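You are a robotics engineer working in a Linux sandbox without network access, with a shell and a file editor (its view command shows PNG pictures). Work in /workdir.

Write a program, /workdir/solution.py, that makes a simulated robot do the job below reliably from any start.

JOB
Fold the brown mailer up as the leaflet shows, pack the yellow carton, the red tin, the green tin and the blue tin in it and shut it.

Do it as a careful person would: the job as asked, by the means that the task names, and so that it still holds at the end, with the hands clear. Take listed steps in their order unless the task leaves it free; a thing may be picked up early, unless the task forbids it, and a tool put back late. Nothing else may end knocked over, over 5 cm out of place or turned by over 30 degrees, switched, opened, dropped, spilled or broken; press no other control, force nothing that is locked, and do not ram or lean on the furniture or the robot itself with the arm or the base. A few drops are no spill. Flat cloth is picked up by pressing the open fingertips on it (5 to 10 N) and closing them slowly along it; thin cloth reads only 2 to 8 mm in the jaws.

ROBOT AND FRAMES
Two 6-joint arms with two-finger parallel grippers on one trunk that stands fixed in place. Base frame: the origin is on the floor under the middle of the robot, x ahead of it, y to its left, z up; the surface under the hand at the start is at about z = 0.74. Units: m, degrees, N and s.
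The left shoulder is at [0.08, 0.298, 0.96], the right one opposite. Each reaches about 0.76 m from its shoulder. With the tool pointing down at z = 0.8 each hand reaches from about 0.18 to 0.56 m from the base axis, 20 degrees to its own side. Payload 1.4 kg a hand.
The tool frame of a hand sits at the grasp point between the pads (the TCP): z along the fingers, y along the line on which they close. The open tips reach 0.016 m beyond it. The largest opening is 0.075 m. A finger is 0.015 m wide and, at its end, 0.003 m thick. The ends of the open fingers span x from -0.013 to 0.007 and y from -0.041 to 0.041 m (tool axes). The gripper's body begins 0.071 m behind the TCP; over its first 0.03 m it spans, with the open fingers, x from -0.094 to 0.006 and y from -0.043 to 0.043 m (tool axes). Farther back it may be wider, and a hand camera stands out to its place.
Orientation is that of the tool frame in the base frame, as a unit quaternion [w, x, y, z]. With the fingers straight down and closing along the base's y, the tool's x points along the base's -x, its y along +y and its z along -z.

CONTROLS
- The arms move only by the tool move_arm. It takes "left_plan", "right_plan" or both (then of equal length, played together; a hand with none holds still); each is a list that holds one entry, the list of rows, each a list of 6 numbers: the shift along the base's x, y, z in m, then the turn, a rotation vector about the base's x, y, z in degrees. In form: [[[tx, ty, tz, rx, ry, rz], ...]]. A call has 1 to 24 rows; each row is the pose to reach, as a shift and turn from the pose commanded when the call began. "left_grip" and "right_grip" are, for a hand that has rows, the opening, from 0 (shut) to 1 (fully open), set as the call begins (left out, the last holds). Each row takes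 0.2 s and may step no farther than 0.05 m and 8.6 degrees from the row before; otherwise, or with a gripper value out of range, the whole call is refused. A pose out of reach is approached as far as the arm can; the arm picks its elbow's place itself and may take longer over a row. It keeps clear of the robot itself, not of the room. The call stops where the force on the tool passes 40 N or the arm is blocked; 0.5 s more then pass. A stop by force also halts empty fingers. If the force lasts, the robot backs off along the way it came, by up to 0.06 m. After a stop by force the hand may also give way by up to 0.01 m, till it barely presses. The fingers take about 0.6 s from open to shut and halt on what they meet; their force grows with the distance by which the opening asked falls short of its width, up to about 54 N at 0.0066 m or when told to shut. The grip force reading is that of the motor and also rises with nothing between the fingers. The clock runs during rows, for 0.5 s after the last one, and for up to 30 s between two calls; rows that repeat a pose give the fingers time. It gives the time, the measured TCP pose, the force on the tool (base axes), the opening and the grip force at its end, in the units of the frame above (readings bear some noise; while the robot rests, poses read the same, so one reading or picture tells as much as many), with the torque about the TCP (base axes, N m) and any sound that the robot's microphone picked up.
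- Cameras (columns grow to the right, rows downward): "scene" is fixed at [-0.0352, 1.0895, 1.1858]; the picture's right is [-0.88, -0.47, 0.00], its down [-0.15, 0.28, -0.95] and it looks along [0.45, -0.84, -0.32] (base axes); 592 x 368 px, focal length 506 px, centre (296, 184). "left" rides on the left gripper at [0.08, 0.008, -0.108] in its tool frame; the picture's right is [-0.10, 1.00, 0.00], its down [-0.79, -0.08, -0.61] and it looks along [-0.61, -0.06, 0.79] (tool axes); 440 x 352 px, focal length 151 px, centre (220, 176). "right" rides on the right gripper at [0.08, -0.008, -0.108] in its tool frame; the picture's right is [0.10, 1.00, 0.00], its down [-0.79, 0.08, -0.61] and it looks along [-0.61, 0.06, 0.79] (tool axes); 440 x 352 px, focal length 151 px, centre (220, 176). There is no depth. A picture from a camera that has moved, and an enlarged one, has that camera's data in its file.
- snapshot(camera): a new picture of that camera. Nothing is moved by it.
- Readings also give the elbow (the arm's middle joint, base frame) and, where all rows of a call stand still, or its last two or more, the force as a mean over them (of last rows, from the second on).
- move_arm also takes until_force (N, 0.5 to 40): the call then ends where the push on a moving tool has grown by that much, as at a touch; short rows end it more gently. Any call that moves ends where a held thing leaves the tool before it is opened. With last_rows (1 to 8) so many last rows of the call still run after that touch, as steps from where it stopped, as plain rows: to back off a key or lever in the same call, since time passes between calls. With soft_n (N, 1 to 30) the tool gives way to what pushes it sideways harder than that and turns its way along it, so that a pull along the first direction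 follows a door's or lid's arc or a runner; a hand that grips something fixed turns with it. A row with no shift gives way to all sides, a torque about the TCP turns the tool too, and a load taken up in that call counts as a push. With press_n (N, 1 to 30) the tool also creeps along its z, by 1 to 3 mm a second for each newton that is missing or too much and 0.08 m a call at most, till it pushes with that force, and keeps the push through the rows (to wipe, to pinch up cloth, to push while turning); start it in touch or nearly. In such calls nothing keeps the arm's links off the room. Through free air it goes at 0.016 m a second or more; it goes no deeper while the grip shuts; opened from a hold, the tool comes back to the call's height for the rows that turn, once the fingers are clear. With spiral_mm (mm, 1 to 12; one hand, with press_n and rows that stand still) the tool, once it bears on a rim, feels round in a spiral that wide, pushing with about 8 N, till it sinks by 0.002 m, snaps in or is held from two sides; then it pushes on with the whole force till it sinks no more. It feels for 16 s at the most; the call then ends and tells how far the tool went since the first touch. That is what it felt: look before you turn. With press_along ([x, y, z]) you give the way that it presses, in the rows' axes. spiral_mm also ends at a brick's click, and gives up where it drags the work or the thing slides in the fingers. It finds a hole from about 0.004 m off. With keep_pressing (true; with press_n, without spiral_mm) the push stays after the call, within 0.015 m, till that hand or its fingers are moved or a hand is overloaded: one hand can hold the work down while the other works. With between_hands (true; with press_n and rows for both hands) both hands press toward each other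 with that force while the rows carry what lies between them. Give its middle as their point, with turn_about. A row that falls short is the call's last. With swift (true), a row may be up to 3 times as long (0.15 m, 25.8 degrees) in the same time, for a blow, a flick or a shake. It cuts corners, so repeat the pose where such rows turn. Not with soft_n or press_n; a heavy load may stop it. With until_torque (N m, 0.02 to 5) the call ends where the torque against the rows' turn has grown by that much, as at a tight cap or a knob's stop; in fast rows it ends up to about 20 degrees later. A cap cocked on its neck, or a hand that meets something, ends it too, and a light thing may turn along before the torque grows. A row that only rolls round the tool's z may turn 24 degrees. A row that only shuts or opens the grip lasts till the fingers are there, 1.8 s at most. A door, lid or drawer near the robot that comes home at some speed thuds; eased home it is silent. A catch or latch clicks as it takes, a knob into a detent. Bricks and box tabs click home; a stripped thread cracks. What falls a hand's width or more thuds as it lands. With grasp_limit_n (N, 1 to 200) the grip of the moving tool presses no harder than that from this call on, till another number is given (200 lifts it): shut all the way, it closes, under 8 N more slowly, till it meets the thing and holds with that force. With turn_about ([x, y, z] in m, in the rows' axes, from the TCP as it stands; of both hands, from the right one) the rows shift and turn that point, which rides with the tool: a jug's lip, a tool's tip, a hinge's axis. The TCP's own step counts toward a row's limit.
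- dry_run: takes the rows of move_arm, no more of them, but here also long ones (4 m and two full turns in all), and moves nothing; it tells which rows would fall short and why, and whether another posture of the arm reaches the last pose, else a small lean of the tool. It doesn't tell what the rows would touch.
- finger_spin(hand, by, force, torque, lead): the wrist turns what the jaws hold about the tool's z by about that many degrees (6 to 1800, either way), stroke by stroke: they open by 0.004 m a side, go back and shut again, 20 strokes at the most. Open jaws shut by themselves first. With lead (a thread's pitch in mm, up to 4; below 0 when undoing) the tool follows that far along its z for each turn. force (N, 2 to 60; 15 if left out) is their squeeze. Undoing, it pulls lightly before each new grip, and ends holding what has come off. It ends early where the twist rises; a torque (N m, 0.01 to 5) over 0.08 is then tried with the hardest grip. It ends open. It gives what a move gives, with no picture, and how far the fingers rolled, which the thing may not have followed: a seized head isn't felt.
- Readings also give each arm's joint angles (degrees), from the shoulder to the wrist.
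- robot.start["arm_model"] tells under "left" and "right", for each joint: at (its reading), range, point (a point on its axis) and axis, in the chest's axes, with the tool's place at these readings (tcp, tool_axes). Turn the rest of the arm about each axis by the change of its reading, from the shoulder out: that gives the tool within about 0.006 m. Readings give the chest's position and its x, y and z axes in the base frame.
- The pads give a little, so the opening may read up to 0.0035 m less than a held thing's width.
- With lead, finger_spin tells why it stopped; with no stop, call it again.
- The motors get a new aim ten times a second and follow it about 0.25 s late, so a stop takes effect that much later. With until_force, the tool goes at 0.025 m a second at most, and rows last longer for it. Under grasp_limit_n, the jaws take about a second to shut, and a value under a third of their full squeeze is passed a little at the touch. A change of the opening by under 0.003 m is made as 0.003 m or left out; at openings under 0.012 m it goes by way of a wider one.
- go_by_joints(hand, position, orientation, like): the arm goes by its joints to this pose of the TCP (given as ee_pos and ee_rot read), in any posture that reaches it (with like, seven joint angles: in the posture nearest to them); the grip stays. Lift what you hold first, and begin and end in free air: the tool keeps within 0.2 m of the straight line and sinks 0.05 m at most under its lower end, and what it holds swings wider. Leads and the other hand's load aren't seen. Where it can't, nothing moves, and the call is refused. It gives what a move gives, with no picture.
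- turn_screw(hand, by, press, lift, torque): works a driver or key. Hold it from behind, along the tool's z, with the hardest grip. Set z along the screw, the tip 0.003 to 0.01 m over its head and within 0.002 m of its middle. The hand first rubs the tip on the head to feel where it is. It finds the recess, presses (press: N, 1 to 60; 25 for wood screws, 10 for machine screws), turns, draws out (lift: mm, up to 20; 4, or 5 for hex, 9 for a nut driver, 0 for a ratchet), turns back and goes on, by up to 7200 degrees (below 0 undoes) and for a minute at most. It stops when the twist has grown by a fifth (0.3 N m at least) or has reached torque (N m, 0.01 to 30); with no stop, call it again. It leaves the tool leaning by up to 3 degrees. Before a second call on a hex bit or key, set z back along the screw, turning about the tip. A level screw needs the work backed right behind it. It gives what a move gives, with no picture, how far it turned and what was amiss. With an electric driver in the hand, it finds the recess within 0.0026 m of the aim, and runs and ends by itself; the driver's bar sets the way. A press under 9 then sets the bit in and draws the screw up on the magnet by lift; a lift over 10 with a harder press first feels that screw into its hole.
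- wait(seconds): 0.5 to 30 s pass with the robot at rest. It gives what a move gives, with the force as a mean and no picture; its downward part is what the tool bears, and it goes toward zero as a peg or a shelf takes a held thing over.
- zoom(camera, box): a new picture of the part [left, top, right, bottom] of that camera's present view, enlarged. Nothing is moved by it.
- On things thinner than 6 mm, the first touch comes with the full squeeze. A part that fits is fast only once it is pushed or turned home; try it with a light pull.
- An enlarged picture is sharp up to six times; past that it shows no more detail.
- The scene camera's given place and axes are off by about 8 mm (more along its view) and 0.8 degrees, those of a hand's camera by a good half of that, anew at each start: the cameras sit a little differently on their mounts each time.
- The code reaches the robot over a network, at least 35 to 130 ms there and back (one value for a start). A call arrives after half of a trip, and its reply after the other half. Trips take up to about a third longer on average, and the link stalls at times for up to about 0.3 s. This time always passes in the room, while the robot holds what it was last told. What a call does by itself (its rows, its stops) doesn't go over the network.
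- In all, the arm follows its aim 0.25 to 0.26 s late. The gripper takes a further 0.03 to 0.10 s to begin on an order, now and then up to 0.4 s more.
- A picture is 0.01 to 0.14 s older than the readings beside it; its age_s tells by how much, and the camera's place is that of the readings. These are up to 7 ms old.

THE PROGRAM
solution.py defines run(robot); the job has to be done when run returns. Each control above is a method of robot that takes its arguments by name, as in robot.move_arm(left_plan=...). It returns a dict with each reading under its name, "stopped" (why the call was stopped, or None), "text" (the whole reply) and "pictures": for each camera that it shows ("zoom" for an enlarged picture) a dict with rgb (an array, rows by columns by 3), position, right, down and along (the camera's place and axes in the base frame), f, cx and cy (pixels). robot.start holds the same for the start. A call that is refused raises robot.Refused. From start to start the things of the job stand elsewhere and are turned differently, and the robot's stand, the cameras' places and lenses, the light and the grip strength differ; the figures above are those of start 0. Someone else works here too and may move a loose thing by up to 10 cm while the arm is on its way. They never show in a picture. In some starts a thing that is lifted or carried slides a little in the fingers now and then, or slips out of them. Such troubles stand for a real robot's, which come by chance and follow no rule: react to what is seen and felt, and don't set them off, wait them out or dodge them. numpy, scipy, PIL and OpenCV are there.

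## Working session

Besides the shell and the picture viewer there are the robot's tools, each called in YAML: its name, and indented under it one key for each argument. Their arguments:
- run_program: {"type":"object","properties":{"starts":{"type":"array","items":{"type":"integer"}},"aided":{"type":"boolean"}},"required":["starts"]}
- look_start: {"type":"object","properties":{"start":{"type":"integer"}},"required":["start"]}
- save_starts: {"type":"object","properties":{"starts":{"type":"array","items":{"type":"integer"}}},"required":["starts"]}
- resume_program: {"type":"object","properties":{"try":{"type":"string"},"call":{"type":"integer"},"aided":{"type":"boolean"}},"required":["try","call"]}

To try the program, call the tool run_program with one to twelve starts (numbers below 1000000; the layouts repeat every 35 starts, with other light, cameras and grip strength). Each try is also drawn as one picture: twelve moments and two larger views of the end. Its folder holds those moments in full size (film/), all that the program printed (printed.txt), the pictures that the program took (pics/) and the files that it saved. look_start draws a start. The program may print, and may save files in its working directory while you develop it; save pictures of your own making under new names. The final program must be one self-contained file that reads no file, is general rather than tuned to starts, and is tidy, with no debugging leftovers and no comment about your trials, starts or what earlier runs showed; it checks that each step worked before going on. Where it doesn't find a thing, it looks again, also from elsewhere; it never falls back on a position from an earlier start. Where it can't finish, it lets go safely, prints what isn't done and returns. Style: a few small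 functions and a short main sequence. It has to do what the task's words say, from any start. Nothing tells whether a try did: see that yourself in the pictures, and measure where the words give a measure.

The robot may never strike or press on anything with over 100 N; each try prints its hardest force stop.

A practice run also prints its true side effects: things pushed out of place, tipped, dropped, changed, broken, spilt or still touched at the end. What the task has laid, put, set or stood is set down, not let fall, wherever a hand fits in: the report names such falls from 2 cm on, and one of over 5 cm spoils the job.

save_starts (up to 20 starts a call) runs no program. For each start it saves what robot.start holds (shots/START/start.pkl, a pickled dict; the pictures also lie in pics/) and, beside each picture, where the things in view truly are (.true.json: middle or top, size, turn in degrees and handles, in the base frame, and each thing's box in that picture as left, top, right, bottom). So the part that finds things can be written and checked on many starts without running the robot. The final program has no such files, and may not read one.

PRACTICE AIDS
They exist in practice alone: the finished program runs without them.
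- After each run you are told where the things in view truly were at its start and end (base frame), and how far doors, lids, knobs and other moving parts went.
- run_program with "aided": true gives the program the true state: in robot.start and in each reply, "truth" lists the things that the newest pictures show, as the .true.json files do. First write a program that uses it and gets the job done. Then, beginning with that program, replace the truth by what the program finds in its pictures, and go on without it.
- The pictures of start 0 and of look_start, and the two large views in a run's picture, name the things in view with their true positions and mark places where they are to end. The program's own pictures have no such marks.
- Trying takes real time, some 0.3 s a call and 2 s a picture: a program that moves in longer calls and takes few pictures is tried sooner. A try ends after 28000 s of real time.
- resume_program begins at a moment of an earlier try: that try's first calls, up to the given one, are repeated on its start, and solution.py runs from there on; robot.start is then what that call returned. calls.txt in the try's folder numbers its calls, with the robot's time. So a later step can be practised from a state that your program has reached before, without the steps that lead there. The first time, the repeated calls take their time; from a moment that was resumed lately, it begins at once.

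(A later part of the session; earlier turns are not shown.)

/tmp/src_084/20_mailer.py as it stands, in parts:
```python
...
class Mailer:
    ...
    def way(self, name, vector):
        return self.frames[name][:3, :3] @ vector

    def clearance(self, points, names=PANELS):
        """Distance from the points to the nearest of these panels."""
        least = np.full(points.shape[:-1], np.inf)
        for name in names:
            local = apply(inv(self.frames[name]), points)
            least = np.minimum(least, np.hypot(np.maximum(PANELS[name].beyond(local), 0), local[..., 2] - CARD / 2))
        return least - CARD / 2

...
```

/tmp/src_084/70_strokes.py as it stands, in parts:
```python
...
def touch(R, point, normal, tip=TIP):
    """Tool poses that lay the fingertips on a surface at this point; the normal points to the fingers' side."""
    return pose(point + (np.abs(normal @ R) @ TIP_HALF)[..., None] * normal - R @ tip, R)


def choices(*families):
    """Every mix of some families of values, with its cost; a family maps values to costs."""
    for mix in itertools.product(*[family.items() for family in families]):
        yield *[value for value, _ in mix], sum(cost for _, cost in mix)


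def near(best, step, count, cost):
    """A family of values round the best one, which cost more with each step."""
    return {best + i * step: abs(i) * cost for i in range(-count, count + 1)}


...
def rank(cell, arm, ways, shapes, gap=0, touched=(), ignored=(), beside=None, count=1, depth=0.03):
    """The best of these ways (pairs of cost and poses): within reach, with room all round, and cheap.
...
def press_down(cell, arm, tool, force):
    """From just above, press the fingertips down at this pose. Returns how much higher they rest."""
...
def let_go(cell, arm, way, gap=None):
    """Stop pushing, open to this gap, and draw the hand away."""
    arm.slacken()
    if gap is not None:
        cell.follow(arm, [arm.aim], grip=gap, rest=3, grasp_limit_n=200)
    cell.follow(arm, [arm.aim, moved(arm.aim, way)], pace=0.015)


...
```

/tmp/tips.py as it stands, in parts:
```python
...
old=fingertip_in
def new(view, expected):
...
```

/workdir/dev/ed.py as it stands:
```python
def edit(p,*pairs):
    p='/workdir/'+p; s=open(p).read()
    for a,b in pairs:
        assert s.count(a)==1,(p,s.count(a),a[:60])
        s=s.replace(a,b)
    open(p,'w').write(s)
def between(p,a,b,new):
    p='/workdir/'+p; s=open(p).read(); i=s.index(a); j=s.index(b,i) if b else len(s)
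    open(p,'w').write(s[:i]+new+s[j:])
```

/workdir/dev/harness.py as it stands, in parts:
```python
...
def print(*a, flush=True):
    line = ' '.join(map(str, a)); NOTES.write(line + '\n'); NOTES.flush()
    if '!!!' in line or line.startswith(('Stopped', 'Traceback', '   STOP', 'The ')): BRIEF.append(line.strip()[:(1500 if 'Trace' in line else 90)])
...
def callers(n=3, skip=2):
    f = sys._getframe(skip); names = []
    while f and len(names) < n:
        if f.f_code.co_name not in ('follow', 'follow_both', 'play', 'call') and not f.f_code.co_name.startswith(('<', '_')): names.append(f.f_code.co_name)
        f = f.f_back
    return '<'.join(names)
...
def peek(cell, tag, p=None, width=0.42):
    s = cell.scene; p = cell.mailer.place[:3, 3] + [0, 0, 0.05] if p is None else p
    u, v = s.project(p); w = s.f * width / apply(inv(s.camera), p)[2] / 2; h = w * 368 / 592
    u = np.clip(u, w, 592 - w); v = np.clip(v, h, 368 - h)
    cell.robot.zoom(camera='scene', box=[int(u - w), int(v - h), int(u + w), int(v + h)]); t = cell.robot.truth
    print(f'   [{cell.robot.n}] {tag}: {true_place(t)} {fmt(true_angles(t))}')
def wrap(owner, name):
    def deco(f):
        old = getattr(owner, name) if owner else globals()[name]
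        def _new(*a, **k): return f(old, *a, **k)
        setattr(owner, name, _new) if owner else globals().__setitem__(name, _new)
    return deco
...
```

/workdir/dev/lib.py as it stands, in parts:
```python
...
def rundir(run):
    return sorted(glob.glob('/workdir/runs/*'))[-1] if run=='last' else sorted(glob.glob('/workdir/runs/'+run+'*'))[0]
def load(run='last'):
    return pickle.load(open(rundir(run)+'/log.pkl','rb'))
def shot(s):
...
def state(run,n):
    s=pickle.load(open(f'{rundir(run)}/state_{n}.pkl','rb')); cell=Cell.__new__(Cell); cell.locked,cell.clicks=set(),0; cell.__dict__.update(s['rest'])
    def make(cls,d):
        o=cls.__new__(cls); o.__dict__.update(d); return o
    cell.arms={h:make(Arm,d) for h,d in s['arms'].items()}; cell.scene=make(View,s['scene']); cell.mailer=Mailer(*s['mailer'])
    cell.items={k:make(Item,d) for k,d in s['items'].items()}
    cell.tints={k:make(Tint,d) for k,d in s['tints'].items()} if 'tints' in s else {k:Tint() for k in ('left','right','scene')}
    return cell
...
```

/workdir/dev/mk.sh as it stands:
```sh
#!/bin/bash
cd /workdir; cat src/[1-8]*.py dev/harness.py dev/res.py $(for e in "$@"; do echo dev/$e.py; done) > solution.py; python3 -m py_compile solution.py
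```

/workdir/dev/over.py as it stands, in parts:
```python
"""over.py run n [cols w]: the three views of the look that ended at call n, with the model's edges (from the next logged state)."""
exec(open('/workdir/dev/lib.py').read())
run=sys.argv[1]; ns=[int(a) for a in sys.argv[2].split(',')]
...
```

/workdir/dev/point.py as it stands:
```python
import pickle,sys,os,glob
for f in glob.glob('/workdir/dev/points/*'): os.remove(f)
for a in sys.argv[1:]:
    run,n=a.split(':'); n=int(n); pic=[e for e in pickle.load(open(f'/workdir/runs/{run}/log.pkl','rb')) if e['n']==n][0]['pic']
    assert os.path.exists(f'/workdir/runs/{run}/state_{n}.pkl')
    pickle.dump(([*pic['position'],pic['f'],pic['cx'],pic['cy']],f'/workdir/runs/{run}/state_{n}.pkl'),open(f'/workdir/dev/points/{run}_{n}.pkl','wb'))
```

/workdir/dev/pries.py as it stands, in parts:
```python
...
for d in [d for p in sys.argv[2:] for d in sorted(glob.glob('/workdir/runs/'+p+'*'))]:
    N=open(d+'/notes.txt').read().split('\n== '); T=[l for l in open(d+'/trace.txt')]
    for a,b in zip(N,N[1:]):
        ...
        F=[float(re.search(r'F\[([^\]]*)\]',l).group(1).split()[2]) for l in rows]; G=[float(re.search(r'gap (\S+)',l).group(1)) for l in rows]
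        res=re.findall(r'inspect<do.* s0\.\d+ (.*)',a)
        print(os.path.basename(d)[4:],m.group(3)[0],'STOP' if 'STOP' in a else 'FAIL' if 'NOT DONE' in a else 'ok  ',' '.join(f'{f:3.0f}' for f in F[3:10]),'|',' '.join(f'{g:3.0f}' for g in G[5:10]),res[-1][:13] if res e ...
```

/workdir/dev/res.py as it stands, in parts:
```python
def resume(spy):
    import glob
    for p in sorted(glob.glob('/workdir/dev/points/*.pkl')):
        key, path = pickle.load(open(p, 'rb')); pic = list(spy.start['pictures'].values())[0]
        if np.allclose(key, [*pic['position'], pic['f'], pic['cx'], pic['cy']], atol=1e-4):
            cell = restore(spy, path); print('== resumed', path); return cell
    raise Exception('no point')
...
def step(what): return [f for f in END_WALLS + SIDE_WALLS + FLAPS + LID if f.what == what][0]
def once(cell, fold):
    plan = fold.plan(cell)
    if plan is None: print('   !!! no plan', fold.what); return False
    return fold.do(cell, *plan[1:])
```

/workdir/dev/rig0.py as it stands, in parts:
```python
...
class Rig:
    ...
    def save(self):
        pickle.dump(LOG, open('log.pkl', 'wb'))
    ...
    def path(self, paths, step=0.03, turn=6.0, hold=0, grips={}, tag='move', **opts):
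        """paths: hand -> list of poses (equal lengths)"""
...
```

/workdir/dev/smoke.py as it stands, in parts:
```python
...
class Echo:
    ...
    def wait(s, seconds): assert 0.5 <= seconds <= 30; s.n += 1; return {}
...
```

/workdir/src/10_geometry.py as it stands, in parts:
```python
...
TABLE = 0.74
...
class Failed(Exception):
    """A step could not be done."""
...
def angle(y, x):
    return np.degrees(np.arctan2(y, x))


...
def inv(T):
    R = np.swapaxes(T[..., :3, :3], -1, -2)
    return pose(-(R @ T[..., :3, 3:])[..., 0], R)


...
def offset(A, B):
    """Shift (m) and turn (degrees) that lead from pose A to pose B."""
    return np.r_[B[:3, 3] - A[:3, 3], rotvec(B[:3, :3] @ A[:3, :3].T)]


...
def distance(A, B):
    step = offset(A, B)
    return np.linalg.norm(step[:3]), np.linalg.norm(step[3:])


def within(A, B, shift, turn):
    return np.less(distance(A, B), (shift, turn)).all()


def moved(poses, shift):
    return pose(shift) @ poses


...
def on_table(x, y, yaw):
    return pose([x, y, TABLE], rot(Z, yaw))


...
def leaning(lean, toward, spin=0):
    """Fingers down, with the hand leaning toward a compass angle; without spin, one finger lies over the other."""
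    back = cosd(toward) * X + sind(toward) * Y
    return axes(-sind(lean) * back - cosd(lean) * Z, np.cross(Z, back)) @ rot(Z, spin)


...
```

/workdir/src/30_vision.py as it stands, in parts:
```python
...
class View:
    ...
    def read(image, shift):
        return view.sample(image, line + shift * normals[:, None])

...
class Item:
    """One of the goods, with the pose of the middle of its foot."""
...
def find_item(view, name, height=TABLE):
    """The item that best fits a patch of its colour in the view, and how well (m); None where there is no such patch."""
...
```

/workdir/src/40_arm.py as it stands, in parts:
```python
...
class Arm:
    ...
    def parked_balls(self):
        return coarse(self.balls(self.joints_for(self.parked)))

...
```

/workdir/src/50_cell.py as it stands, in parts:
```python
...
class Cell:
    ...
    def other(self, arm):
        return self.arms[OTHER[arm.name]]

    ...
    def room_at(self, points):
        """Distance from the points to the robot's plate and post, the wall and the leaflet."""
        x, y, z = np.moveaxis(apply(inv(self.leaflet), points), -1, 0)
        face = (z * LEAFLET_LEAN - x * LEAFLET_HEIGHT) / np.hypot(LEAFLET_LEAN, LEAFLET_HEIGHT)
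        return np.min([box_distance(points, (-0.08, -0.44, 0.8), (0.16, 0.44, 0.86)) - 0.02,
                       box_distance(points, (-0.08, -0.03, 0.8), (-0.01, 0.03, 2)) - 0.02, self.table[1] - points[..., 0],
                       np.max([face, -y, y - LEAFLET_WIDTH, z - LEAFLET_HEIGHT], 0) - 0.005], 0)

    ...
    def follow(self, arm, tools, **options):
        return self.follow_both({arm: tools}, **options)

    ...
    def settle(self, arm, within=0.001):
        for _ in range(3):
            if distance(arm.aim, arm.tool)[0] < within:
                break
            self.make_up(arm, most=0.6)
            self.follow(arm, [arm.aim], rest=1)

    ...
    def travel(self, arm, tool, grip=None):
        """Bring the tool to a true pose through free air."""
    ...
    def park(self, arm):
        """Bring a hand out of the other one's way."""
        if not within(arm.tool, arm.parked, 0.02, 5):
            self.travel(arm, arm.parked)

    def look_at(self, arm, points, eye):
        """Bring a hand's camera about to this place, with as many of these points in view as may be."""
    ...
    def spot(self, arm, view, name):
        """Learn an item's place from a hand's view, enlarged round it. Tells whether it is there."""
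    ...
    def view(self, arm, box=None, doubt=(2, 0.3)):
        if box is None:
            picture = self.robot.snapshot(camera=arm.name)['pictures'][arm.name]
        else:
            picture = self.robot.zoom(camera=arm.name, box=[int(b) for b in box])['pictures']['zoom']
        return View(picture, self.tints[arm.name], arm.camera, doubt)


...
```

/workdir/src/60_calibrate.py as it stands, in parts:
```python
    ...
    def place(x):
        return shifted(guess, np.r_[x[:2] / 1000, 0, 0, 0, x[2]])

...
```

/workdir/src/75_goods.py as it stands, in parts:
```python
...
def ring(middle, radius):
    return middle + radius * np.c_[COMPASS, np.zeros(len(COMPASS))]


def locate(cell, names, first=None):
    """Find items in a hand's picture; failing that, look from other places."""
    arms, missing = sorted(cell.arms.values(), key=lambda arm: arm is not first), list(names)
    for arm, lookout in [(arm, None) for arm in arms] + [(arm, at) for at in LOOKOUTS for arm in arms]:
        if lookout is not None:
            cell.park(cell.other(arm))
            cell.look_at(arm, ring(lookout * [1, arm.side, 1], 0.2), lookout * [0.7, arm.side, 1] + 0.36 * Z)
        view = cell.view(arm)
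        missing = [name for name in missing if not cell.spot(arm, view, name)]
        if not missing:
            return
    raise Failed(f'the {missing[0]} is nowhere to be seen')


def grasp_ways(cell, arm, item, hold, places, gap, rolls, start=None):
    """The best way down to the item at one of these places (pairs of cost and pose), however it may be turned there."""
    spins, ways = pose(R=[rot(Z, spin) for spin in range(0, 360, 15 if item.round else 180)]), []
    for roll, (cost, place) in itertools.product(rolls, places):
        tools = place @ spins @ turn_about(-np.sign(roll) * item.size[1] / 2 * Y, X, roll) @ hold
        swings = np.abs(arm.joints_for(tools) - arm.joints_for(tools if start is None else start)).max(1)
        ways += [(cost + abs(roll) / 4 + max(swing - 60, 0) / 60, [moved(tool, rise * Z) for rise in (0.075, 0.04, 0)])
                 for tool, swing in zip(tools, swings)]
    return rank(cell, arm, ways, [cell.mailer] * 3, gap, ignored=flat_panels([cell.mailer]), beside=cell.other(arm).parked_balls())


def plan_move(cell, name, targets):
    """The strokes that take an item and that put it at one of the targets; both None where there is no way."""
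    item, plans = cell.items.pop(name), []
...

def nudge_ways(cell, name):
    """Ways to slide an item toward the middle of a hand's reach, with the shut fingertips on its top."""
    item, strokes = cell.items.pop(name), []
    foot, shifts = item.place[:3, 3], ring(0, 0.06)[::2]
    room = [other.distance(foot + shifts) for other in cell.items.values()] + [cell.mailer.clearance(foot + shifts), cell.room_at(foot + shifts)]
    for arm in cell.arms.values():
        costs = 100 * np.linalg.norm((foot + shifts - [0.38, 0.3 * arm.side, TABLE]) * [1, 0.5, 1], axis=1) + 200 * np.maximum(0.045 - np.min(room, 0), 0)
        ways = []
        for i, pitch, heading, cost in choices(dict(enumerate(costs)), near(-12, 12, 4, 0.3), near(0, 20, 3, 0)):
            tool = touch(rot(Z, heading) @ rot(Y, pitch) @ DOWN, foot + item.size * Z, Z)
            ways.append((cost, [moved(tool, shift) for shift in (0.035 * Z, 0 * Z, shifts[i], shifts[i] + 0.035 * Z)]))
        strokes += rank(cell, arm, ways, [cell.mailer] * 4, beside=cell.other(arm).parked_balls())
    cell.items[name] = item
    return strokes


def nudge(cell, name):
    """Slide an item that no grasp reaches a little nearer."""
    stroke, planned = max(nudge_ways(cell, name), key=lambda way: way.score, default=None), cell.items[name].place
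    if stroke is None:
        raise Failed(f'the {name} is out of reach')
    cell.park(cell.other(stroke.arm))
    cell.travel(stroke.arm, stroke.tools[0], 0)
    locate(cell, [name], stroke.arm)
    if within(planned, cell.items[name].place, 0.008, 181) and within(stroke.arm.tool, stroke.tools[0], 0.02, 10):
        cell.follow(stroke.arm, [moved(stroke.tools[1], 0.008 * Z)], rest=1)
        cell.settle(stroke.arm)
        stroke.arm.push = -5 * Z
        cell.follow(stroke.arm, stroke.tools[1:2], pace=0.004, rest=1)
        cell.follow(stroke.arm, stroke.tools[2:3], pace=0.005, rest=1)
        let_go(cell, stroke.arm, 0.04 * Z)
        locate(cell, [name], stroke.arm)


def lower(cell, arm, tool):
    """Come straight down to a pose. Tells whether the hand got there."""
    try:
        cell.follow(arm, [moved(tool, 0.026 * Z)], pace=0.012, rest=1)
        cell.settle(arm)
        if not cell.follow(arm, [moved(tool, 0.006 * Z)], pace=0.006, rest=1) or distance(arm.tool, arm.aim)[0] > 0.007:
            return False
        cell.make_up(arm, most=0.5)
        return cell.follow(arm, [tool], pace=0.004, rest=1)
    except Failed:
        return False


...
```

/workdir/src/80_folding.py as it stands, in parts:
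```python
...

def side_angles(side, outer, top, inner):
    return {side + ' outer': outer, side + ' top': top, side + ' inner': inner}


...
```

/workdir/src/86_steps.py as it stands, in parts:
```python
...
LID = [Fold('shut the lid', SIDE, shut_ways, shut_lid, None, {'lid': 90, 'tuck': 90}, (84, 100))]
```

```bash
cd /workdir && cat > /tmp/w.py <<'E'
exec(open('/workdir/dev/lib.py').read())
import re
rows=[]
for run in sorted(glob.glob('runs/091_*')+glob.glob('runs/096_*')):
    notes=open(run+'/notes.txt').read().split('\n'); L=None
    for i,l in enumerate(notes):
        m=re.match(r'== (\d+) fold the (left|right) wing \w+ (\S+)',l)
        if not m: continue
        n,h=int(m[1]),m[2]; L=L or pickle.load(open(run+'/log.pkl','rb'))
        res=[x for x in notes[i+1:i+8] if 'inspect<do' in x]
        if not res: continue
        a=re.search(h[0].upper()+r'W=(-?\d+)(\(-?\d+\))?',res[0])
        cell=state(os.path.basename(run),n); arm=cell.arms[h]
        tr=[t.split() for t in open(run+'/trace.txt')]; k=[int(t[0]) for t in tr if int(t[0])>n and t[-1].startswith('shove<squeeze_flap')][0]
        arm.read([e for e in L if e['n']==k][0]['r']); T=inv(cell.mailer.place)@arm.tool; z=T[:3,2]
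        rows.append((h,round(np.degrees(np.arccos(-z[2]))/10)*10,round(angle(-z[1]*arm.side,-z[0])/8-0.25)*8+2,int(np.sign(T[2,0])),os.path.basename(run)[1:].replace('_start',':'),a[2] or a[1],round(cell.mailer.angles['lid']),round(cell.mailer.angles['tuck'])))
import collections
g=collections.defaultdict(list)
for r in rows: g[r[:4]].append(f'{r[4]}={r[5]}')
for k in sorted(g): print(k,*g[k])
E
python3 /tmp/w.py
```

```text
('left', 40, 82, 1) 96:16=(93) 96:42=(92)
('left', 50, 74, 1) 91:18=(89) 91:35=(96) 91:38=(94) 96:145=(94) 96:19=(22) 96:39=(21) 96:71=(95)
('left', 50, 90, 1) 91:40=(94)
('left', 60, 74, 1) 91:14=(92) 91:19=(93) 96:13=(95) 96:155=(95) 96:19=(14) 96:36=(93) 96:39=(17) 96:39=(95)
('left', 70, 74, 1) 96:155=(21) 96:71=(16)
('left', 80, 82, -1) 91:16=(94)
('left', 80, 90, -1) 91:37=(94) 96:41=(90)
('left', 90, 90, -1) 91:13=(92) 91:16=(91) 91:16=(93) 96:19=(93) 96:7=(94)
('right', 40, 90, 1) 91:37=(94)
('right', 60, 90, 1) 91:19=(92) 91:35=(90) 96:13=(93) 96:155=(90) 96:39=(92) 96:7=(92)
('right', 70, 90, 1) 91:13=(91) 91:14=(91) 91:16=(92) 91:18=(89) 91:38=(95) 91:40=(94) 96:145=(94) 96:16=(91) 96:19=(90) 96:36=(90) 96:41=(92) 96:42=(91) 96:71=(91)
```

```bash
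cd /workdir && sed -n 8,40p runs/096_start105/notes.txt | cut -c1-200; cat > /tmp/p.py <<'E'
exec(open('/workdir/dev/lib.py').read())
from PIL import ImageDraw
def pictures(run,ns):
    L=[e for e in load(run) if e['name'] in('zoom','snapshot')]
    fs=sorted([f for f in glob.glob(rundir(run)+'/pics/*.png') if not os.path.basename(f).startswith('000_')],key=lambda f:int(os.path.basename(f).split('_')[0]))[-len(L):]
    return [(e,np.array(Image.open(f).convert('RGB'))) for e,f in zip(L,fs) if e['n'] in ns]
def sheet(ims,cols,w,labels=None):
    ims=[Image.fromarray(np.uint8(np.clip(i,0,255))) for i in ims]; ims=[i.resize((w,int(i.height*w/i.width))) for i in ims]; h=max(i.height for i in ims)
    W=Image.new('RGB',(cols*w,h*(-(-len(ims)//cols))))
    for k,i in enumerate(ims):
        if labels: ImageDraw.Draw(i).text((3,3),str(labels[k]),fill='red')
        W.paste(i,(k%cols*w,k//cols*h))
    W.save('/tmp/a.png')
if __name__=='__main__' and len(sys.argv)>2:
    P=pictures(sys.argv[1],eval(sys.argv[2])); sheet([p for e,p in P],int(sys.argv[3]),int(sys.argv[4]),[f"{e['n']} {e['kw']['camera']}" for e,p in P])
E
cp /tmp/p.py dev/p.py
```

```text
== 58 calibrated leaflet [490.2 298.   -4. ] table [125. 760.]  (real 133, waited 47)
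   [88] located yellow carton [201.3 -98.    2.2] err [ 0.3 -0. ] z 0.751 tilt 0 red tin [261.  395.   -4.4] err [-5.  2.] z 0.750 tilt 0 green tin [438.5 398.8   3.6] err [-6.5  2.8] z 0.750 tilt 0 b
   [93] inspect<find_things [392.3  91.  -10.5] err [-1.7  1.   0.5] n921 s0.002 
== 93 bring [ 390. -100.  -42.]  (real 166, waited 70)
== 93 move blue tin [ 202.6 -248.8    3.4] -> [ 340. -520.    0.]  (real 167, waited 70)
   plan right 6 12 [-0.4 -0.2 -0.9] [-0.4 -0.2 -0.9]
   [98] located blue tin [ 200.2 -247.5   -6.3] err [-3.8 -3.5] z 0.750 tilt 0
   [118] located blue tin [ 334.7 -520.3   -5.4] err [-0.3 -1.3] z 0.750 tilt 0
== 118 move yellow carton [201.3 -98.    2.2] -> [ 420. -560.    0.]  (real 185, waited 87)
   plan right 8 12 [-0.4 -0.  -0.9] [ 0.3  0.3 -0.9]
   !!! back_off 152 Failed('the yellow carton is nowhere to be seen')
   !!! back_off 185 Failed('the yellow carton is nowhere to be seen')
   [191] inspect<attempt [392.3  91.  -10.5] err [-1.7  1.   0.5] n910 s0.002 
== 191 bring [ 390. -140.  -42.]  (real 247, waited 136)
== 191 move yellow carton [201.3 -98.    2.2] -> [ 420. -560.    0.]  (real 247, waited 136)
   plan right 8 11 [-0.4 -0.  -0.9] [ 0.3  0.3 -0.9]
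   !!! back_off 224 Failed('the yellow carton is nowhere to be seen')
   !!! back_off 255 Failed('the yellow carton is nowhere to be seen')
   [260] inspect<attempt [392.3  91.1 -10.5] err [-1.7  1.1  0.5] n921 s0.002 
== 260 bring [390. -60. -42.]  (real 312, waited 189)
== 260 move yellow carton [201.3 -98.    2.2] -> [ 420. -560.    0.]  (real 312, waited 189)
   plan right 4 11 [-0.4 -0.  -0.9] [-0.3 -0.3 -0.9]
   !!! back_off 298 Failed('the yellow carton is nowhere to be seen')
   !!! back_off 328 Failed('the yellow carton is nowhere to be seen')
   [333] inspect<attempt [392.3  91.1 -10.5] err [-1.7  1.1  0.5] n921 s0.002 
== 333 bring [ 390. -100.  -50.]  (real 372, waited 239)
== 333 move yellow carton [201.3 -98.    2.2] -> [ 420. -560.    0.]  (real 372, waited 239)
   plan right 8 9 [-0.4 -0.  -0.9] [-0.2 -0.4 -0.9]
   !!! back_off 368 Failed('the yellow carton is nowhere to be seen')
   !!! back_off 400 Failed('the yellow carton is nowhere to be seen')
   [406] inspect<attempt [392.3  91.1 -10.5] err [-1.7  1.1  0.5] n914 s0.002 
== 406 bring [ 410. -100.  -42.]  (real 436, waited 289)
== 406 move yellow carton [201.3 -98.    2.2] -> [ 420. -560.    0.]  (real 436, waited 289)
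```

```bash
cd /workdir && python3 dev/p.py 096_start105 "list(range(59,89))+list(range(119,153))" 7 225; python3 - <<'E'
exec(open('/workdir/dev/lib.py').read())
s=pickle.load(open('runs/096_start105/state_118.pkl','rb')); print(s['tints'])
E
```

```text
{'scene': {'gains': array([0.97, 0.99, 1.04]), 'washed': np.False_}, 'left': {'gains': array([1.  , 0.99, 1.  ]), 'washed': np.False_}, 'right': {'gains': array([0.94, 1.  , 1.06]), 'washed': np.True_}}
```

View /tmp/a.png

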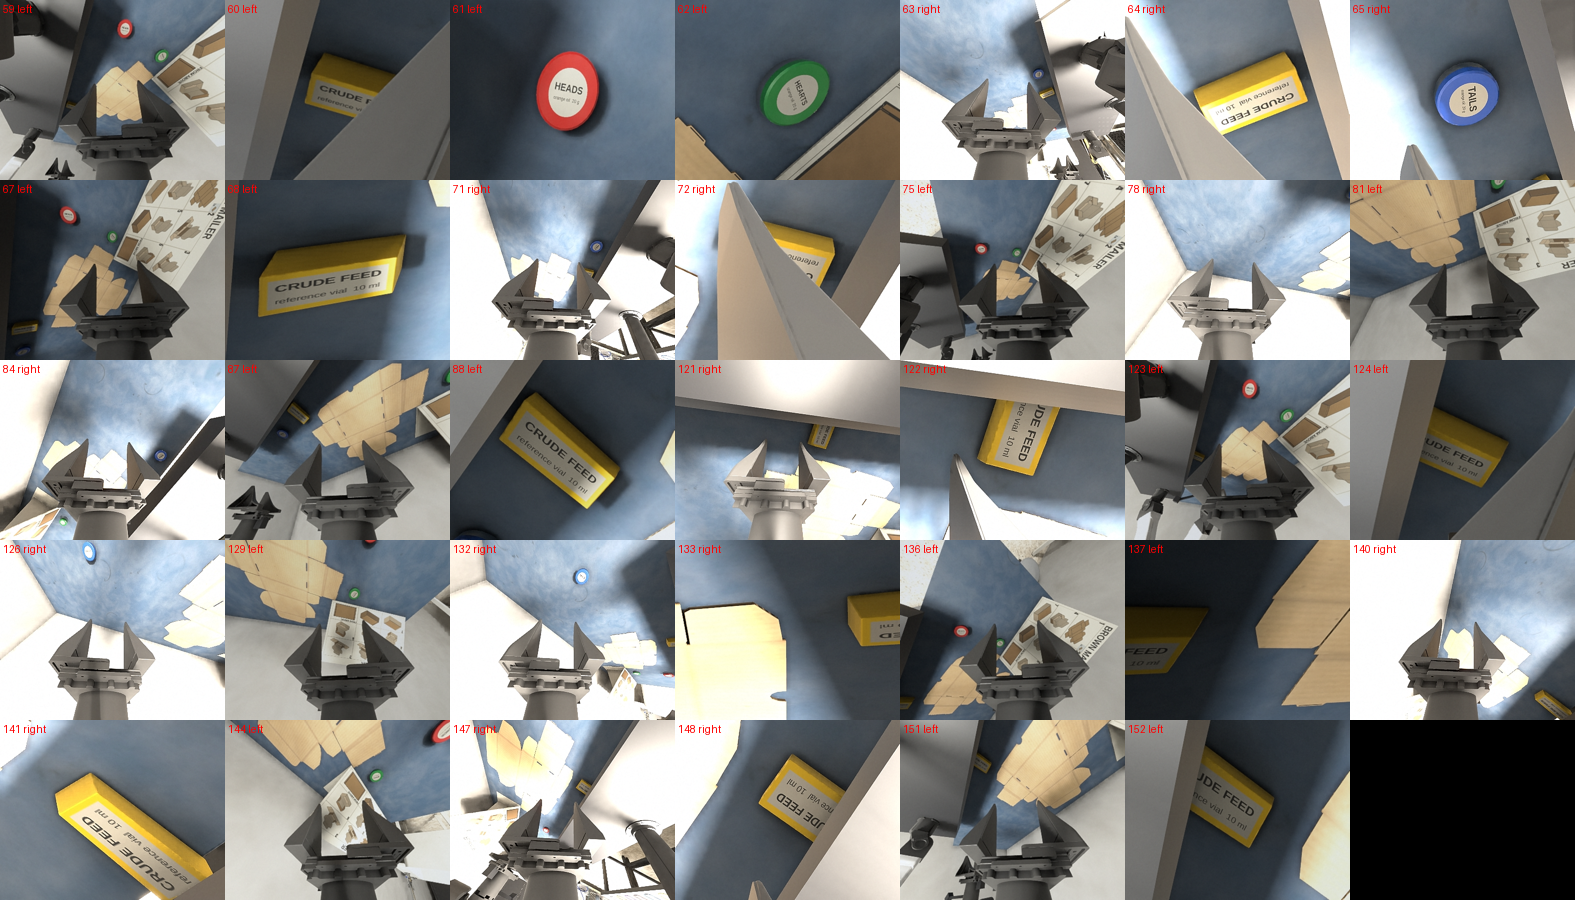

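```bash
cd /workdir && python3 - <<'E'
exec(open('dev/ed.py').read())
edit('src/75_goods.py',
("""        missing = [name for name in missing if not cell.spot(arm, view, name)]
        if not missing:
            return
    raise Failed(f'the {missing[0]} is nowhere to be seen')
""","""        missing = [name for name in missing if not cell.spot(arm, view, name)]
        if lookout is not None or arm is arms[-1]:
            missing = [name for name in missing if not look_closer(cell, view, name)]
        if not missing:
            return
    raise Failed(f'the {missing[0]} is nowhere to be seen')


def look_closer(cell, view, name):
    \"\"\"Look from close by, past the robot's plate, at an item that half shows in this view. Tells whether it is there.\"\"\"
    item, miss = find_item(view, name)
    if miss > 0.025:
        return False
    foot = item.place[:3, 3]
    arm = cell.arms['left' if foot[1] > 0 else 'right']
    cell.park(cell.other(arm))
    cell.look_at(arm, ring(foot, 0.05), foot + [0.6 * (0.42 - foot[0]), 0, 0.19])
    return cell.spot(arm, cell.view(arm), name)
"""))
E
cat > /tmp/g.py <<'E'
exec(open('/workdir/dev/lib.py').read())
import time
cell=state('096_start105',118)
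cell.items.pop('blue tin')
T=[(0,on_table(0.38,-0.56,yaw)) for yaw in (0,45,90,135)]; TL=[(0,on_table(0.3,0.5,yaw)) for yaw in (0,45,90,135)]
keep=dict(cell.items)
for name,yaws in (('yellow carton',(-8,45,90)),('red tin',(0,))):
  for x in (0.15,0.17,0.19):
    out=[]
    for y in (-0.3,-0.15,-0.01,0.12):
      for yaw in yaws:
        cell.items={name:Item(name,on_table(x,y,yaw))}
        take,put=plan_move(cell,name,T[:4 if 'cart' in name else 1] if y<0.05 else TL[:4 if 'cart' in name else 1])
        if take: out.append(f'{take.arm.name[0]}{take.score:.0f}')
        else:
            n=nudge_ways(cell,name); out.append(f'N{max(s.score for s in n):.0f}' if n else '--')
      out.append('|')
    print(name,x,*out,flush=True)
E
python3 /tmp/g.py
```

```text
yellow carton 0.15 -- -- -- | -- -- -- | -- -- -- | -- -- -- |
yellow carton 0.17 -- -- -- | -- -- -- | -- -- -- | -- -- -- |
yellow carton 0.19 N-10 N-10 N-10 | N-11 N-11 N-11 | N-18 N-18 N-18 | N-13 N-13 N-13 |
red tin 0.15 -- | -- | -- | -- |
red tin 0.17 -- | -- | -- | -- |
red tin 0.19 r-7 | r1 | r1 | l1 |
```

```bash
cd /workdir && grep -l '!!! no plan' runs/0[89]*/notes.txt; grep -B3 -A8 '!!! no plan' runs/096_start16/notes.txt | cut -c1-170; python3 - <<'E'
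exec(open('dev/ed.py').read())
between('src/75_goods.py','def nudge_ways(cell, name):','def lower(cell, arm, tool):','''def nudge_ways(cell, name):
    """Ways to slide an item toward the middle of a hand's reach, with the shut fingertips on its top."""
    item, strokes = cell.items.pop(name), []
    foot, shifts = item.place[:3, 3], ring(0, 0.06)[::2]
    room = [other.distance(foot + shifts) for other in cell.items.values()] + [cell.mailer.clearance(foot + shifts), cell.room_at(foot + shifts)]
    turns = [(leaning(lean, toward, spin), cost) for lean, toward, spin, cost in choices(near(30, 15, 2, 0.3), near(0, 45, 4, 0), near(0, 45, 4, 0))]
    for arm in cell.arms.values():
        costs = 100 * np.linalg.norm((foot + shifts - [0.38, 0.3 * arm.side, TABLE]) * [1, 0.3, 1], axis=1) + 200 * np.maximum(0.045 - np.min(room, 0), 0)
        ways = [(costs[i] + cost, moved(touch(R, foot + item.size * Z + shifts[i] / 6, Z), [0.01 * Z - 0.03 * R[:, 2], 0 * Z, shifts[i], shifts[i] + 0.03 * Z]))
                for i in np.argsort(costs)[:5] for R, cost in turns]
        strokes += rank(cell, arm, ways, [cell.mailer] * 4, beside=cell.other(arm).parked_balls())
    cell.items[name] = item
    return strokes


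def hover(cell, name, arm, tools, gap):
    """Come over an item through these poses, and find it anew. Tells whether it still lies about where it did."""
    planned = cell.items[name].place
    for first in (True, False):
        cell.park(cell.other(arm))
        cell.travel(arm, tools[0], gap)
        cell.follow(arm, tools[-1:], pace=0.012, rest=1)
        if first:
            locate(cell, [name], arm)
        if not within(planned, cell.items[name].place, 0.012, 181):
            return False
        if within(arm.tool, tools[-1], 0.02, 10) and within(cell.other(arm).tool, cell.other(arm).parked, 0.02, 5):
            break
    return True


def nudge(cell, name):
    """Slide an item that no grasp reaches to a better place."""
    stroke, planned = max(nudge_ways(cell, name), key=lambda way: way.score, default=None), cell.items[name].place
    if stroke is None:
        raise Failed(f'the {name} is out of reach')
    if hover(cell, name, stroke.arm, stroke.tools[:1], 0):
        arm, tools = stroke.arm, moved(stroke.tools, offset(planned, cell.items[name].place)[:3])
        cell.follow(arm, [moved(tools[1], 0.008 * Z)], rest=1)
        cell.settle(arm)
        arm.push = -5 * Z
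        cell.follow(arm, tools[1:2], pace=0.004, rest=1)
        cell.follow(arm, tools[2:3], pace=0.005, rest=1)
        let_go(cell, arm, 0.03 * Z)
        locate(cell, [name], arm)


''')
edit('src/75_goods.py',("""    cell.park(cell.other(arm))
    cell.travel(arm, take.tools[0], planned.size[1] + 0.022)
    cell.follow(arm, take.tools[1:2], pace=0.012, rest=1)
    locate(cell, [name], arm)
    item = cell.items[name]
    turn = 0 if item.round else (offset(planned.place, item.place)[5] + 90) % 180 - 90
    if distance(planned.place, item.place)[0] > 0.012 or abs(turn) > 10 or not within(arm.tool, take.tools[1], 0.02, 10):
        return None
""","""    stayed, item = hover(cell, name, arm, take.tools[:2], planned.size[1] + 0.022), cell.items[name]
    turn = 0 if item.round else (offset(planned.place, item.place)[5] + 90) % 180 - 90
    if not stayed or abs(turn) > 10:
        return None
"""))
E
sed -i 's/for x in (0.15,0.17,0.19)/for x in (0.14,0.155,0.17,0.19,0.66,0.7,0.74)/' /tmp/g.py; sed -i "s/for y in (-0.3,-0.15,-0.01,0.12)/for y in (-0.5,-0.3,-0.15,-0.01,0.12)/; s/(-8,45,90)/(-8,90)/" /tmp/g.py; sed -i "s/^keep=dict(cell.items)/cell.mailer=cell.mailer.at(on_table(0.42,0.2,0)); cell.table=(0.12,0.9); cell.leaflet=on_table(0.7,0.4,0)/" /tmp/g.py; time python3 /tmp/g.py
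```

```text
runs/084_start8/notes.txt
runs/085_start16/notes.txt
runs/091_start16/notes.txt
runs/096_start16/notes.txt
   [1081] located yellow carton [ 384.  -517.2   45.6] err [-14.   -6.2] z 0.751 tilt 0
   [1104] located yellow carton [ 375.1 -126.    -1.7] err [-9.9 -8. ] z 0.754 tilt 0
== 1104 move red tin [203.6 267.5  -1.9] -> [409.9 -44.1  -1.3]  (real 1483, waited 1038)
   !!! no plan
   [1109] located red tin [200.8 267.6  -4.9] err [-8.2 -3.4] z 0.750 tilt 0
   [1118] located red tin [250.8 273.9  -4.2] err [-8.2 -4.1] z 0.750 tilt 0
   plan left 12 8 [ 0.  0. -1.] [ 0.2 -0.  -1. ]
   [1122] located red tin [251.6 272.7  -4.3] err [-7.4 -5.3] z 0.750 tilt 0
   [1144] located red tin [407.9 -42.8  -5. ] err [-8.1 -9.8] z 0.753 tilt 0
== 1144 move green tin [321.6 307.1   2.5] -> [363.6 -13.   -1.3]  (real 1511, waited 1064)
   plan left 12 6 [ 0.2  0.1 -1. ] [ 0.2  0.1 -1. ]
   [1149] located green tin [320.6 307.    1. ] err [-6.4 -6. ] z 0.750 tilt 0
yellow carton 0.14 r5 r12 | -- -- | -- -- | -- -- | -- -- |
yellow carton 0.155 r7 r12 | N-13 N-13 | N-15 N-15 | N-21 N-21 | N-15 N-15 |
yellow carton 0.17 r7 r12 | N-4 N-4 | N-5 N-5 | N-6 N-6 | N-5 N-5 |
yellow carton 0.19 r12 r10 | N-1 N-1 | N-2 N-2 | N-4 N-4 | N-3 N-3 |
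yellow carton 0.66 r11 N-11 | r12 N-10 | r12 N-10 | N-12 N-12 | l12 N-20 |
yellow carton 0.7 N-15 N-15 | r9 N-14 | N-15 N-15 | N-16 N-16 | N-22 N-22 |
yellow carton 0.74 N-19 N-19 | N-18 N-18 | N-19 N-19 | N-20 N-20 | N-24 N-24 |
red tin 0.14 r12 | -- | -- | -- | -- |
red tin 0.155 r10 | N-12 | N-14 | N-19 | N-14 |
red tin 0.17 r12 | N-4 | N-4 | N-6 | N-5 |
red tin 0.19 r12 | r-7 | r1 | r1 | l1 |
red tin 0.66 r12 | r12 | r12 | N-12 | l12 |
red tin 0.7 N-15 | r9 | N-15 | N-16 | N-22 |
red tin 0.74 N-19 | N-18 | N-19 | N-21 | N-24 |
real	0m42.775s
user	0m39.843s
sys	0m2.328s
```

```bash
cd /workdir && grep -n -A7 '== .* roll over the left side' runs/096_start42/notes.txt | cut -c1-250; grep -A12 '== .* roll over the left side' runs/096_start36/notes.txt | cut -c1-250; python3 - <<'E'
import re
s=open('/workdir/src/80_folding.py').read()
i=s.index('def side_angles'); print(s[i:])
E
```

```text
197:== 1028 roll over the left side left 1/5  (real 1724, waited 945)
198-   [1033] approach<take [ 377.2 -106.7    6.9] err [3.2 1.3 0.9] n420 s0.002 LBE=85(91) LO=46(51)
199-   SOUND 1055 heard: click, click squeeze_side<roll_side<do
200-   [1079] inspect<do [ 372.9 -107.1    7.1] err [2.9 2.9 0.1] n981 s0.008 front=87 back=88 LFE=90 LBE=90(90) LW=-3(-2) LO=87(90) LT=101(84) LI=86(95) RW=-2(-2)
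201-== 1079 turn in the right back ear right 9/7  (real 1772, waited 989)
202-   [1085] approach<take [ 373.1 -105.7    6.9] err [ 3.1  4.3 -0.1] n549 s0.002 LT=90(84) LI=90(95) RBE=84(89)
203-   [1110] inspect<do [ 372.7 -105.5    7. ] err [2.7 4.5 1. ] n843 s0.004 LW=-4(-2) LT=90(84) LI=90(95) RBE=91 RW=-4(-2)
204-== 1110 turn in the right front ear right 8/8  (real 1805, waited 1018)
== 720 roll over the left side left -1/1  (real 1120, waited 669)
   [726] approach<take [395.4 -72.4   0.8] err [-2.6  2.6  0.8] n350 s0.001 LBE=82(88)
   [773] inspect<do [394.3 -73.3   0.6] err [-2.7  1.7  0.6] n845 s0.003 front=82 back=87 LFE=90 LBE=90(90) LW=-1(0) LO=88(90) LT=80(69) LI=90 RFE=87(82) RW=-3(-3)
   !!! NOT DONE roll over the left side 773
== 773 roll over the left side left -3/5  (real 1168, waited 712)
   [779] approach<take [393.9 -73.8   0.6] err [-3.1  1.2  0.6] n393 s0.002 LT=80(69) LI=90(109) RFE=88(82)
   SOUND 801 heard: click, click squeeze_side<roll_side<do
   [824] inspect<do [389.5 -73.9  -0.3] err [-2.5  1.1 -0.3] n898 s0.003 front=85 back=87 LFE=90(90) LBE=90(90) LW=0(0) LO=89(90) LT=90(90) LI=90(89) RFE=89(82) RW=-2(-2)
== 824 turn in the right back ear right 8/7  (real 1217, waited 758)
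   [829] approach<take [389.7 -74.   -0.5] err [-2.3  1.  -0.5] n535 s0.001 RFE=88(82)
   [854] inspect<do [388.9 -73.9  -0.3] err [-3.1  1.1 -0.3] n863 s0.002 LW=-1(0) RBE=90 RW=-4(-2)
== 854 turn in the right front ear right 8/6  (real 1250, waited 788)
   [860] approach<take [389.4 -74.2  -0.2] err [-2.6  0.8 -0.2] n522 s0.003 RFE=87(82)
   [888] inspect<do [389.  -73.4  -0.2] err [-3.   2.6 -0.2] n823 s0.002 LW=-1(0) RFE=90 RW=-4(-2)
== 888 raise the right side right 7/6  (real 1286, waited 820)
   [894] approach<take [388.8 -73.5  -0.2] err [-3.2  2.5 -0.2] n560 s0.007 
   [925] inspect<do [388.5 -72.5  -0.3] err [-3.5  2.5 -0.3] n783 s0.003 LW=-2(0) RW=-5(-2) RO=49 RT=49(53) RI=24(20)
def side_angles(side, outer, top, inner):
    return {side + ' outer': outer, side + ' top': top, side + ' inner': inner}


def side_shape(mailer, side, outer, top, inner):
    ears = {f'{side} {end} ear': max(mailer.angles[f'{side} {end} ear'], outer) for end in ('front', 'back')}
    return mailer.folded(side_angles(side, outer, top, inner) | ears | {'back': 90})


def rank_side(cell, arm, ways, shapes, gaps=0):
    return rank(cell, arm, ways, shapes, gaps, [arm.name + ' inner'], depth=0.075, count=3,
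                ignored=[f'{arm.name} {part}' for part in ('outer', 'top', 'front ear', 'back ear')])


def side_raise_ways(cell, arm):
    """Ways to slip the shut fingers under an inner wall, to raise the side, and to bend its narrow top over the ears."""
    mailer, name = cell.mailer, arm.name + ' inner'
    shapes = [side_shape(mailer, arm.name, *step[:3]) for step in RAISE]
    edge, ways = max(abs(apply(inv(mailer.place), mailer.point(name, 0, 0.0633))[1]), 0.23), []
    for along, pitch, cost in side_choices():
        turns = [side_turn(arm, step[4], pitch * (1 - step[4] / 54)) for step in RAISE]
        ways.append((cost, [skim(mailer, turns[0], along, arm.side * (edge + v)) for v in (0.008, -0.012)]
                     + [lay_on(shape, name, turn, along, step[3]) for shape, turn, step in zip(shapes, turns, RAISE)]))
    return rank_side(cell, arm, ways, [mailer, mailer.folded({'back': 90})] + shapes)


def raise_side(cell, stroke):
    approach(cell, stroke, Z)
    arm, tools = stroke.arm, stroke.tools
    cell.follow(arm, tools[[0, 0, 1]], pace=0.006)
    for tool, shape, (*_, force) in zip(tools[2:], stroke.shapes[2:], RAISE):
        arm.push = force * shape.way(arm.name + ' inner', Z)
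        cell.shove(arm, [tool], 0.6, rest=1)
    cell.robot.wait(seconds=5)
    arm.slacken()
    out = cell.mailer.way('base', arm.side * Y)
    cell.follow(arm, [moved(arm.aim, rise * Z + way * out) for rise, way in ((0, 0), (0.012, 0.01), (0.02, 0.04), (0.04, 0.06))])


def side_roll_ways(cell, arm):
    """Ways to roll a raised side's inner wall down with one finger while the other bears on the outer wall, and to squeeze."""
    mailer, inner, outer = cell.mailer, arm.name + ' inner', arm.name + ' outer'
    first = np.minimum([mailer.angles[name] for name in side_angles(arm.name, 0, 0, 0)], ROLL[0][:3])
    shapes = [side_shape(mailer, arm.name, *step[:3]) for step in [first, *ROLL]]
    ways = []
    for along, pitch, cost in side_choices():
        path, gaps = [], []
        for shape, (*_, radius, lean, air) in zip(shapes, [(0.044, 38, 0.05), *ROLL]):
            R = mailer.place[:3, :3] @ side_turn(arm, lean, pitch)
            point, outward = shape.point(inner, along, radius, -CARD / 2), -shape.way(outer, Z)
            gap = (shape.point(outer, 0, 0, -CARD / 2 - air) - point) @ outward / abs(R[:, 1] @ outward)
            gaps.append(min(gap, FULL_GAP))
            path.append(pose(point - R @ (TIP - arm.side * gaps[-1] / 2 * Y), R))
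        ways.append((cost, [moved(path[0], -0.008 * mailer.way(inner, Z))] + path[1:]))
    return rank_side(cell, arm, ways, shapes, gaps)


def squeeze_side(cell, stroke):
    """Squeeze a rolled side flat, rocking so that the tabs ride over the floor, and wipe them down into their slots."""
    arm, tool = stroke.arm, stroke.tools[-1]
    foot = apply(tool, TIP + arm.side * stroke.gaps[-1] / 2 * Y)
    for lean in (0, 9, -2, 8, -2, 7, -2, 6):
        if arm.gap > 0.0115:
            R = tool[:3, :3] @ rot(X, arm.side * lean)
            cell.follow(arm, [pose(foot - R @ (TIP + arm.side * (arm.gap / 2 - 0.002) * Y), R)], pace=0.004, grip=0, rest=3, grasp_limit_n=28)
    cell.follow(arm, [tool], grip=0, rest=5, grasp_limit_n=40)
    if not 0.006 < arm.gap < 0.0105:
        return False
    cell.follow(arm, [tool], grip=arm.gap + 0.0005, rest=4, grasp_limit_n=200)
    arm.push = -10 * Z
    cell.follow(arm, [moved(tool, -0.004 * Z)], pace=0.002, rest=2)
    return True


def roll_side(cell, stroke):
    """Roll the side over and squeeze it, and then press on its ridge to send the tabs home."""
    approach(cell, stroke)
    arm, steps = stroke.arm, list(zip(stroke.tools, stroke.gaps))
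    for tool, gap in steps[1:-1]:
        cell.shove(arm, [tool], 0.4, grip=gap, grasp_limit_n=15)
    if not squeeze_side(cell, stroke):
        for tool, gap in steps[-2:1:-1]:
            cell.follow(arm, [tool], grip=gap, grasp_limit_n=200)
        raise Failed('the side does not lie flat')
    let_go(cell, arm, 0.08 * Z, 0.03)
    along = apply(inv(stroke.place) @ stroke.tools[-1], TIP)[0]
    for across in (0.098, 0.095):
        ridge = touch(stroke.tools[-1][:3, :3], apply(stroke.place, [along, arm.side * across, 0.068]), Z)
        cell.follow(arm, [moved(ridge, 0.015 * Z)], grip=0, rest=4)
        cell.settle(arm)
        press_down(cell, arm, ridge, 24)
        let_go(cell, arm, 0.02 * Z)
```

```bash
cd /workdir && awk '$1>=1050 && $1<=1075' runs/096_start42/trace.txt | cut -c1-150 | sed 's/lead\[[^]]*\]//'; grep -h 'inspect<do.* LO=.*LT=' runs/09[16]*/notes.txt | grep 'LFE=90' | grep -o 'LT=[0-9]*([0-9]*)' | tr '\n' ' '; echo; grep -h 'inspect<do.* RO=.*RT=' runs/09[16]*/notes.txt | grep 'RFE=90' | grep -o 'RT=[0-9]*([0-9]*)' | tr '\n' ' '
```

```text
1050 l n2 tip[-24.5  87.1  28.4] miss[-0.6  3.4  1.4] F[-2.7  5.5  6.7] gap 41.8  shove<roll_side<do
1051 l n2 tip[-25.2  89.3  17.8] miss[-1.   2.4 -0.7] F[-3.8  8.3  5.9] gap 36.7  shove<roll_side<do
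1052 l n2 tip[-25.1  92.9  12.6] miss[-0.4  2.5  0.6] F[-1.5  4.9  3.2] gap 28.6  shove<roll_side<do
1053 l n4 tip[-25.8 100.4  11.4] miss[-1.5  7.3  2.9] F[4.7 1.2 9.5] gap 12.2  squeeze_side<roll_side<do
1054 l n6 tip[-23.7 102.3  10.6] miss[1.  1.4 1.5] F[ 1.7 -2.6  6.7] gap 12.9  squeeze_side<roll_side<do
1055 l n7 tip[-25.4 103.2   9.4] miss[-0.7  2.9  1. ] F[-2.2  7.5  6.1] gap 8.8  squeeze_side<roll_side<do
1056 l n6 tip[-25.2 103.2   9.6] miss[-0.5  3.   1.1] F[ 3.8 -0.3  5.9] gap 8.7  squeeze_side<roll_side<do
1057 l n5 tip[-25.2 103.3   6.9] miss[-0.6  3.2 -1.6] F[ 6.2 -2.9  0.1] gap 9.0  squeeze_side<roll_side<do
1058 l n4 tip[-25.8 103.4   2.4] miss[-1.2  3.2 -2.1] F[-1.7  5.   6.7] gap 10.4  squeeze_side<roll_side<do
1059 l n4 tip[-26.  113.    4.1] miss[-1.4  9.   1.7] F[ 5.  -0.9  4.7] gap 29.9  let_go<roll_side<do
1060 l n7 tip[-25.3 105.2  79.7] miss[ 0.2  1.7 -2.7] F[ 0.7  0.1 -2.7] gap 30.1  let_go<roll_side<do
1061 l n5 tip[-24.9  98.1  84. ] miss[0.1 0.1 0. ] F[-2.1  3.6 -0.4] gap 0.0  roll_side<do<do
1062 l n5 tip[-25.7  99.9  69.1] miss[-0.9  1.7  1.1] F[-0.6  1.3  3.4] gap 0.0  press_down<roll_side<do
1063 l n2 tip[-26.4 100.   68.3] miss[-1.7  1.8 -0.7] F[ 4.4 -3.9  8. ] gap 0.0  press_down<roll_side<do
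1064 l n2 tip[-26.3 100.   66. ] miss[-1.5  1.8 -2.3] F[ 3.5 -2.5 12.7] gap 0.0  press_down<roll_side<do
1065 l n2 tip[-26.5 101.   64.3] miss[-1.8  2.7 -3.9] F[ 1.6 -1.6 18.8] gap 0.0  press_down<roll_side<do
1066 l n3 tip[-27.2 101.7  81.8] miss[-0.7  0.5 -2.5] F[-2.5  2.1 -2. ] gap 0.0  let_go<roll_side<do
1067 l n5 tip[-24.1  95.1  83.6] miss[ 0.9  0.3 -0.4] F[-3.4  3.2  0.8] gap 0.0  roll_side<do<do
1068 l n6 tip[-25.9  97.9  68.5] miss[-1.2  2.7  0.6] F[0.4 0.3 1.1] gap 0.0  press_down<roll_side<do
1069 l n2 tip[-26.2  98.9  66.8] miss[-1.6  3.6 -2.2] F[ 2.6 -2.5  4.3] gap 0.0  press_down<roll_side<do
1070 l n2 tip[-27.1  99.1  65.2] miss[-2.5  3.7 -1.6] F[ 3.3 -1.3 12. ] gap 0.0  press_down<roll_side<do
1071 l n2 tip[-27.6  99.5  63.5] miss[-3.1  4.  -3.3] F[ 1.4  1.1 20.4] gap 0.0  press_down<roll_side<do
1072 l n3 tip[-27.4  99.1  82.1] miss[ 0.3 -0.4 -1.5] F[ 3.2 -3.2 -2.5] gap 0.0  let_go<roll_side<do
1073 r n7 tip[-27.8 -79.2  66.9] miss[-0.8 -5.1 -1.7] F[-1.   1.2 -3.2] gap 45.1  let_go<leave<do
1075 l n22 tip[ 73.  215.8 176.5] miss[0.8 0.6 1.1] F[-0.3 -0.4  1.7] gap 0.0  travel<look_at<inspect
LT=90(93) LT=81(94) LT=99(93) LT=90(90) LT=90(94) LT=90(94) LT=82(94) LT=81(93) LT=90(93) LT=90(90) LT=78(92) LT=81(94) LT=82(92) LT=83(92) LT=80(69) LT=90(90) LT=81(93) LT=81(93) LT=101(84) LT=81(94) LT=81(93) 
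RT=78(94) RT=77(94) RT=85(93) RT=72(91) RT=75(93) RT=75(94) RT=73(94) RT=76(94) RT=74(94) RT=77(94) RT=79(95) RT=74(94) RT=77(93) RT=72(94) RT=75(94) RT=78(94) RT=75(94) RT=90(93) RT=78(94) RT=77(94) RT=74(94) 
```

```bash
cd /workdir && python3 - <<'E'
exec(open('dev/ed.py').read())
edit('src/80_folding.py',("""        cell.follow(arm, [moved(ridge, 0.015 * Z)], grip=0, rest=4)
        cell.settle(arm)
        press_down(cell, arm, ridge, 24)
        let_go(cell, arm, 0.02 * Z)
""","""        cell.follow(arm, [moved(ridge, 0.015 * Z)], grip=0, rest=4)
        cell.follow(arm, [moved(ridge, 0.004 * Z)], rest=1)
        cell.settle(arm)
        press_down(cell, arm, ridge, 24)
        let_go(cell, arm, (offset(arm.tool, ridge)[2] + 0.018) * Z)
"""))
E
cat > dev/e1.py <<'E'
PEEK, PEEK_FOLLOW = ('shut_lid', 'squeeze_flap'), ()
@wrap(None, 'let_go')
def _(old, cell, *a, **k):
    who = callers(1, 3)
    if who == 'shut_lid': peek(cell, 'held')
    old(cell, *a, **k)
    if who == 'shut_lid': peek(cell, 'released')
def experiment(spy):
    cell = resume(spy)
    if spy.n == 1088: once(cell, step('fold the left wing'))
    else:
        for _ in range(2):
            if once(cell, LID[0]): break
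        spy.wait(seconds=30); peek(cell, 'later')
E
python3 dev/point.py 096_start19:1088 096_start19:1355 && dev/mk.sh pk e1
```

```text
(no output)
```

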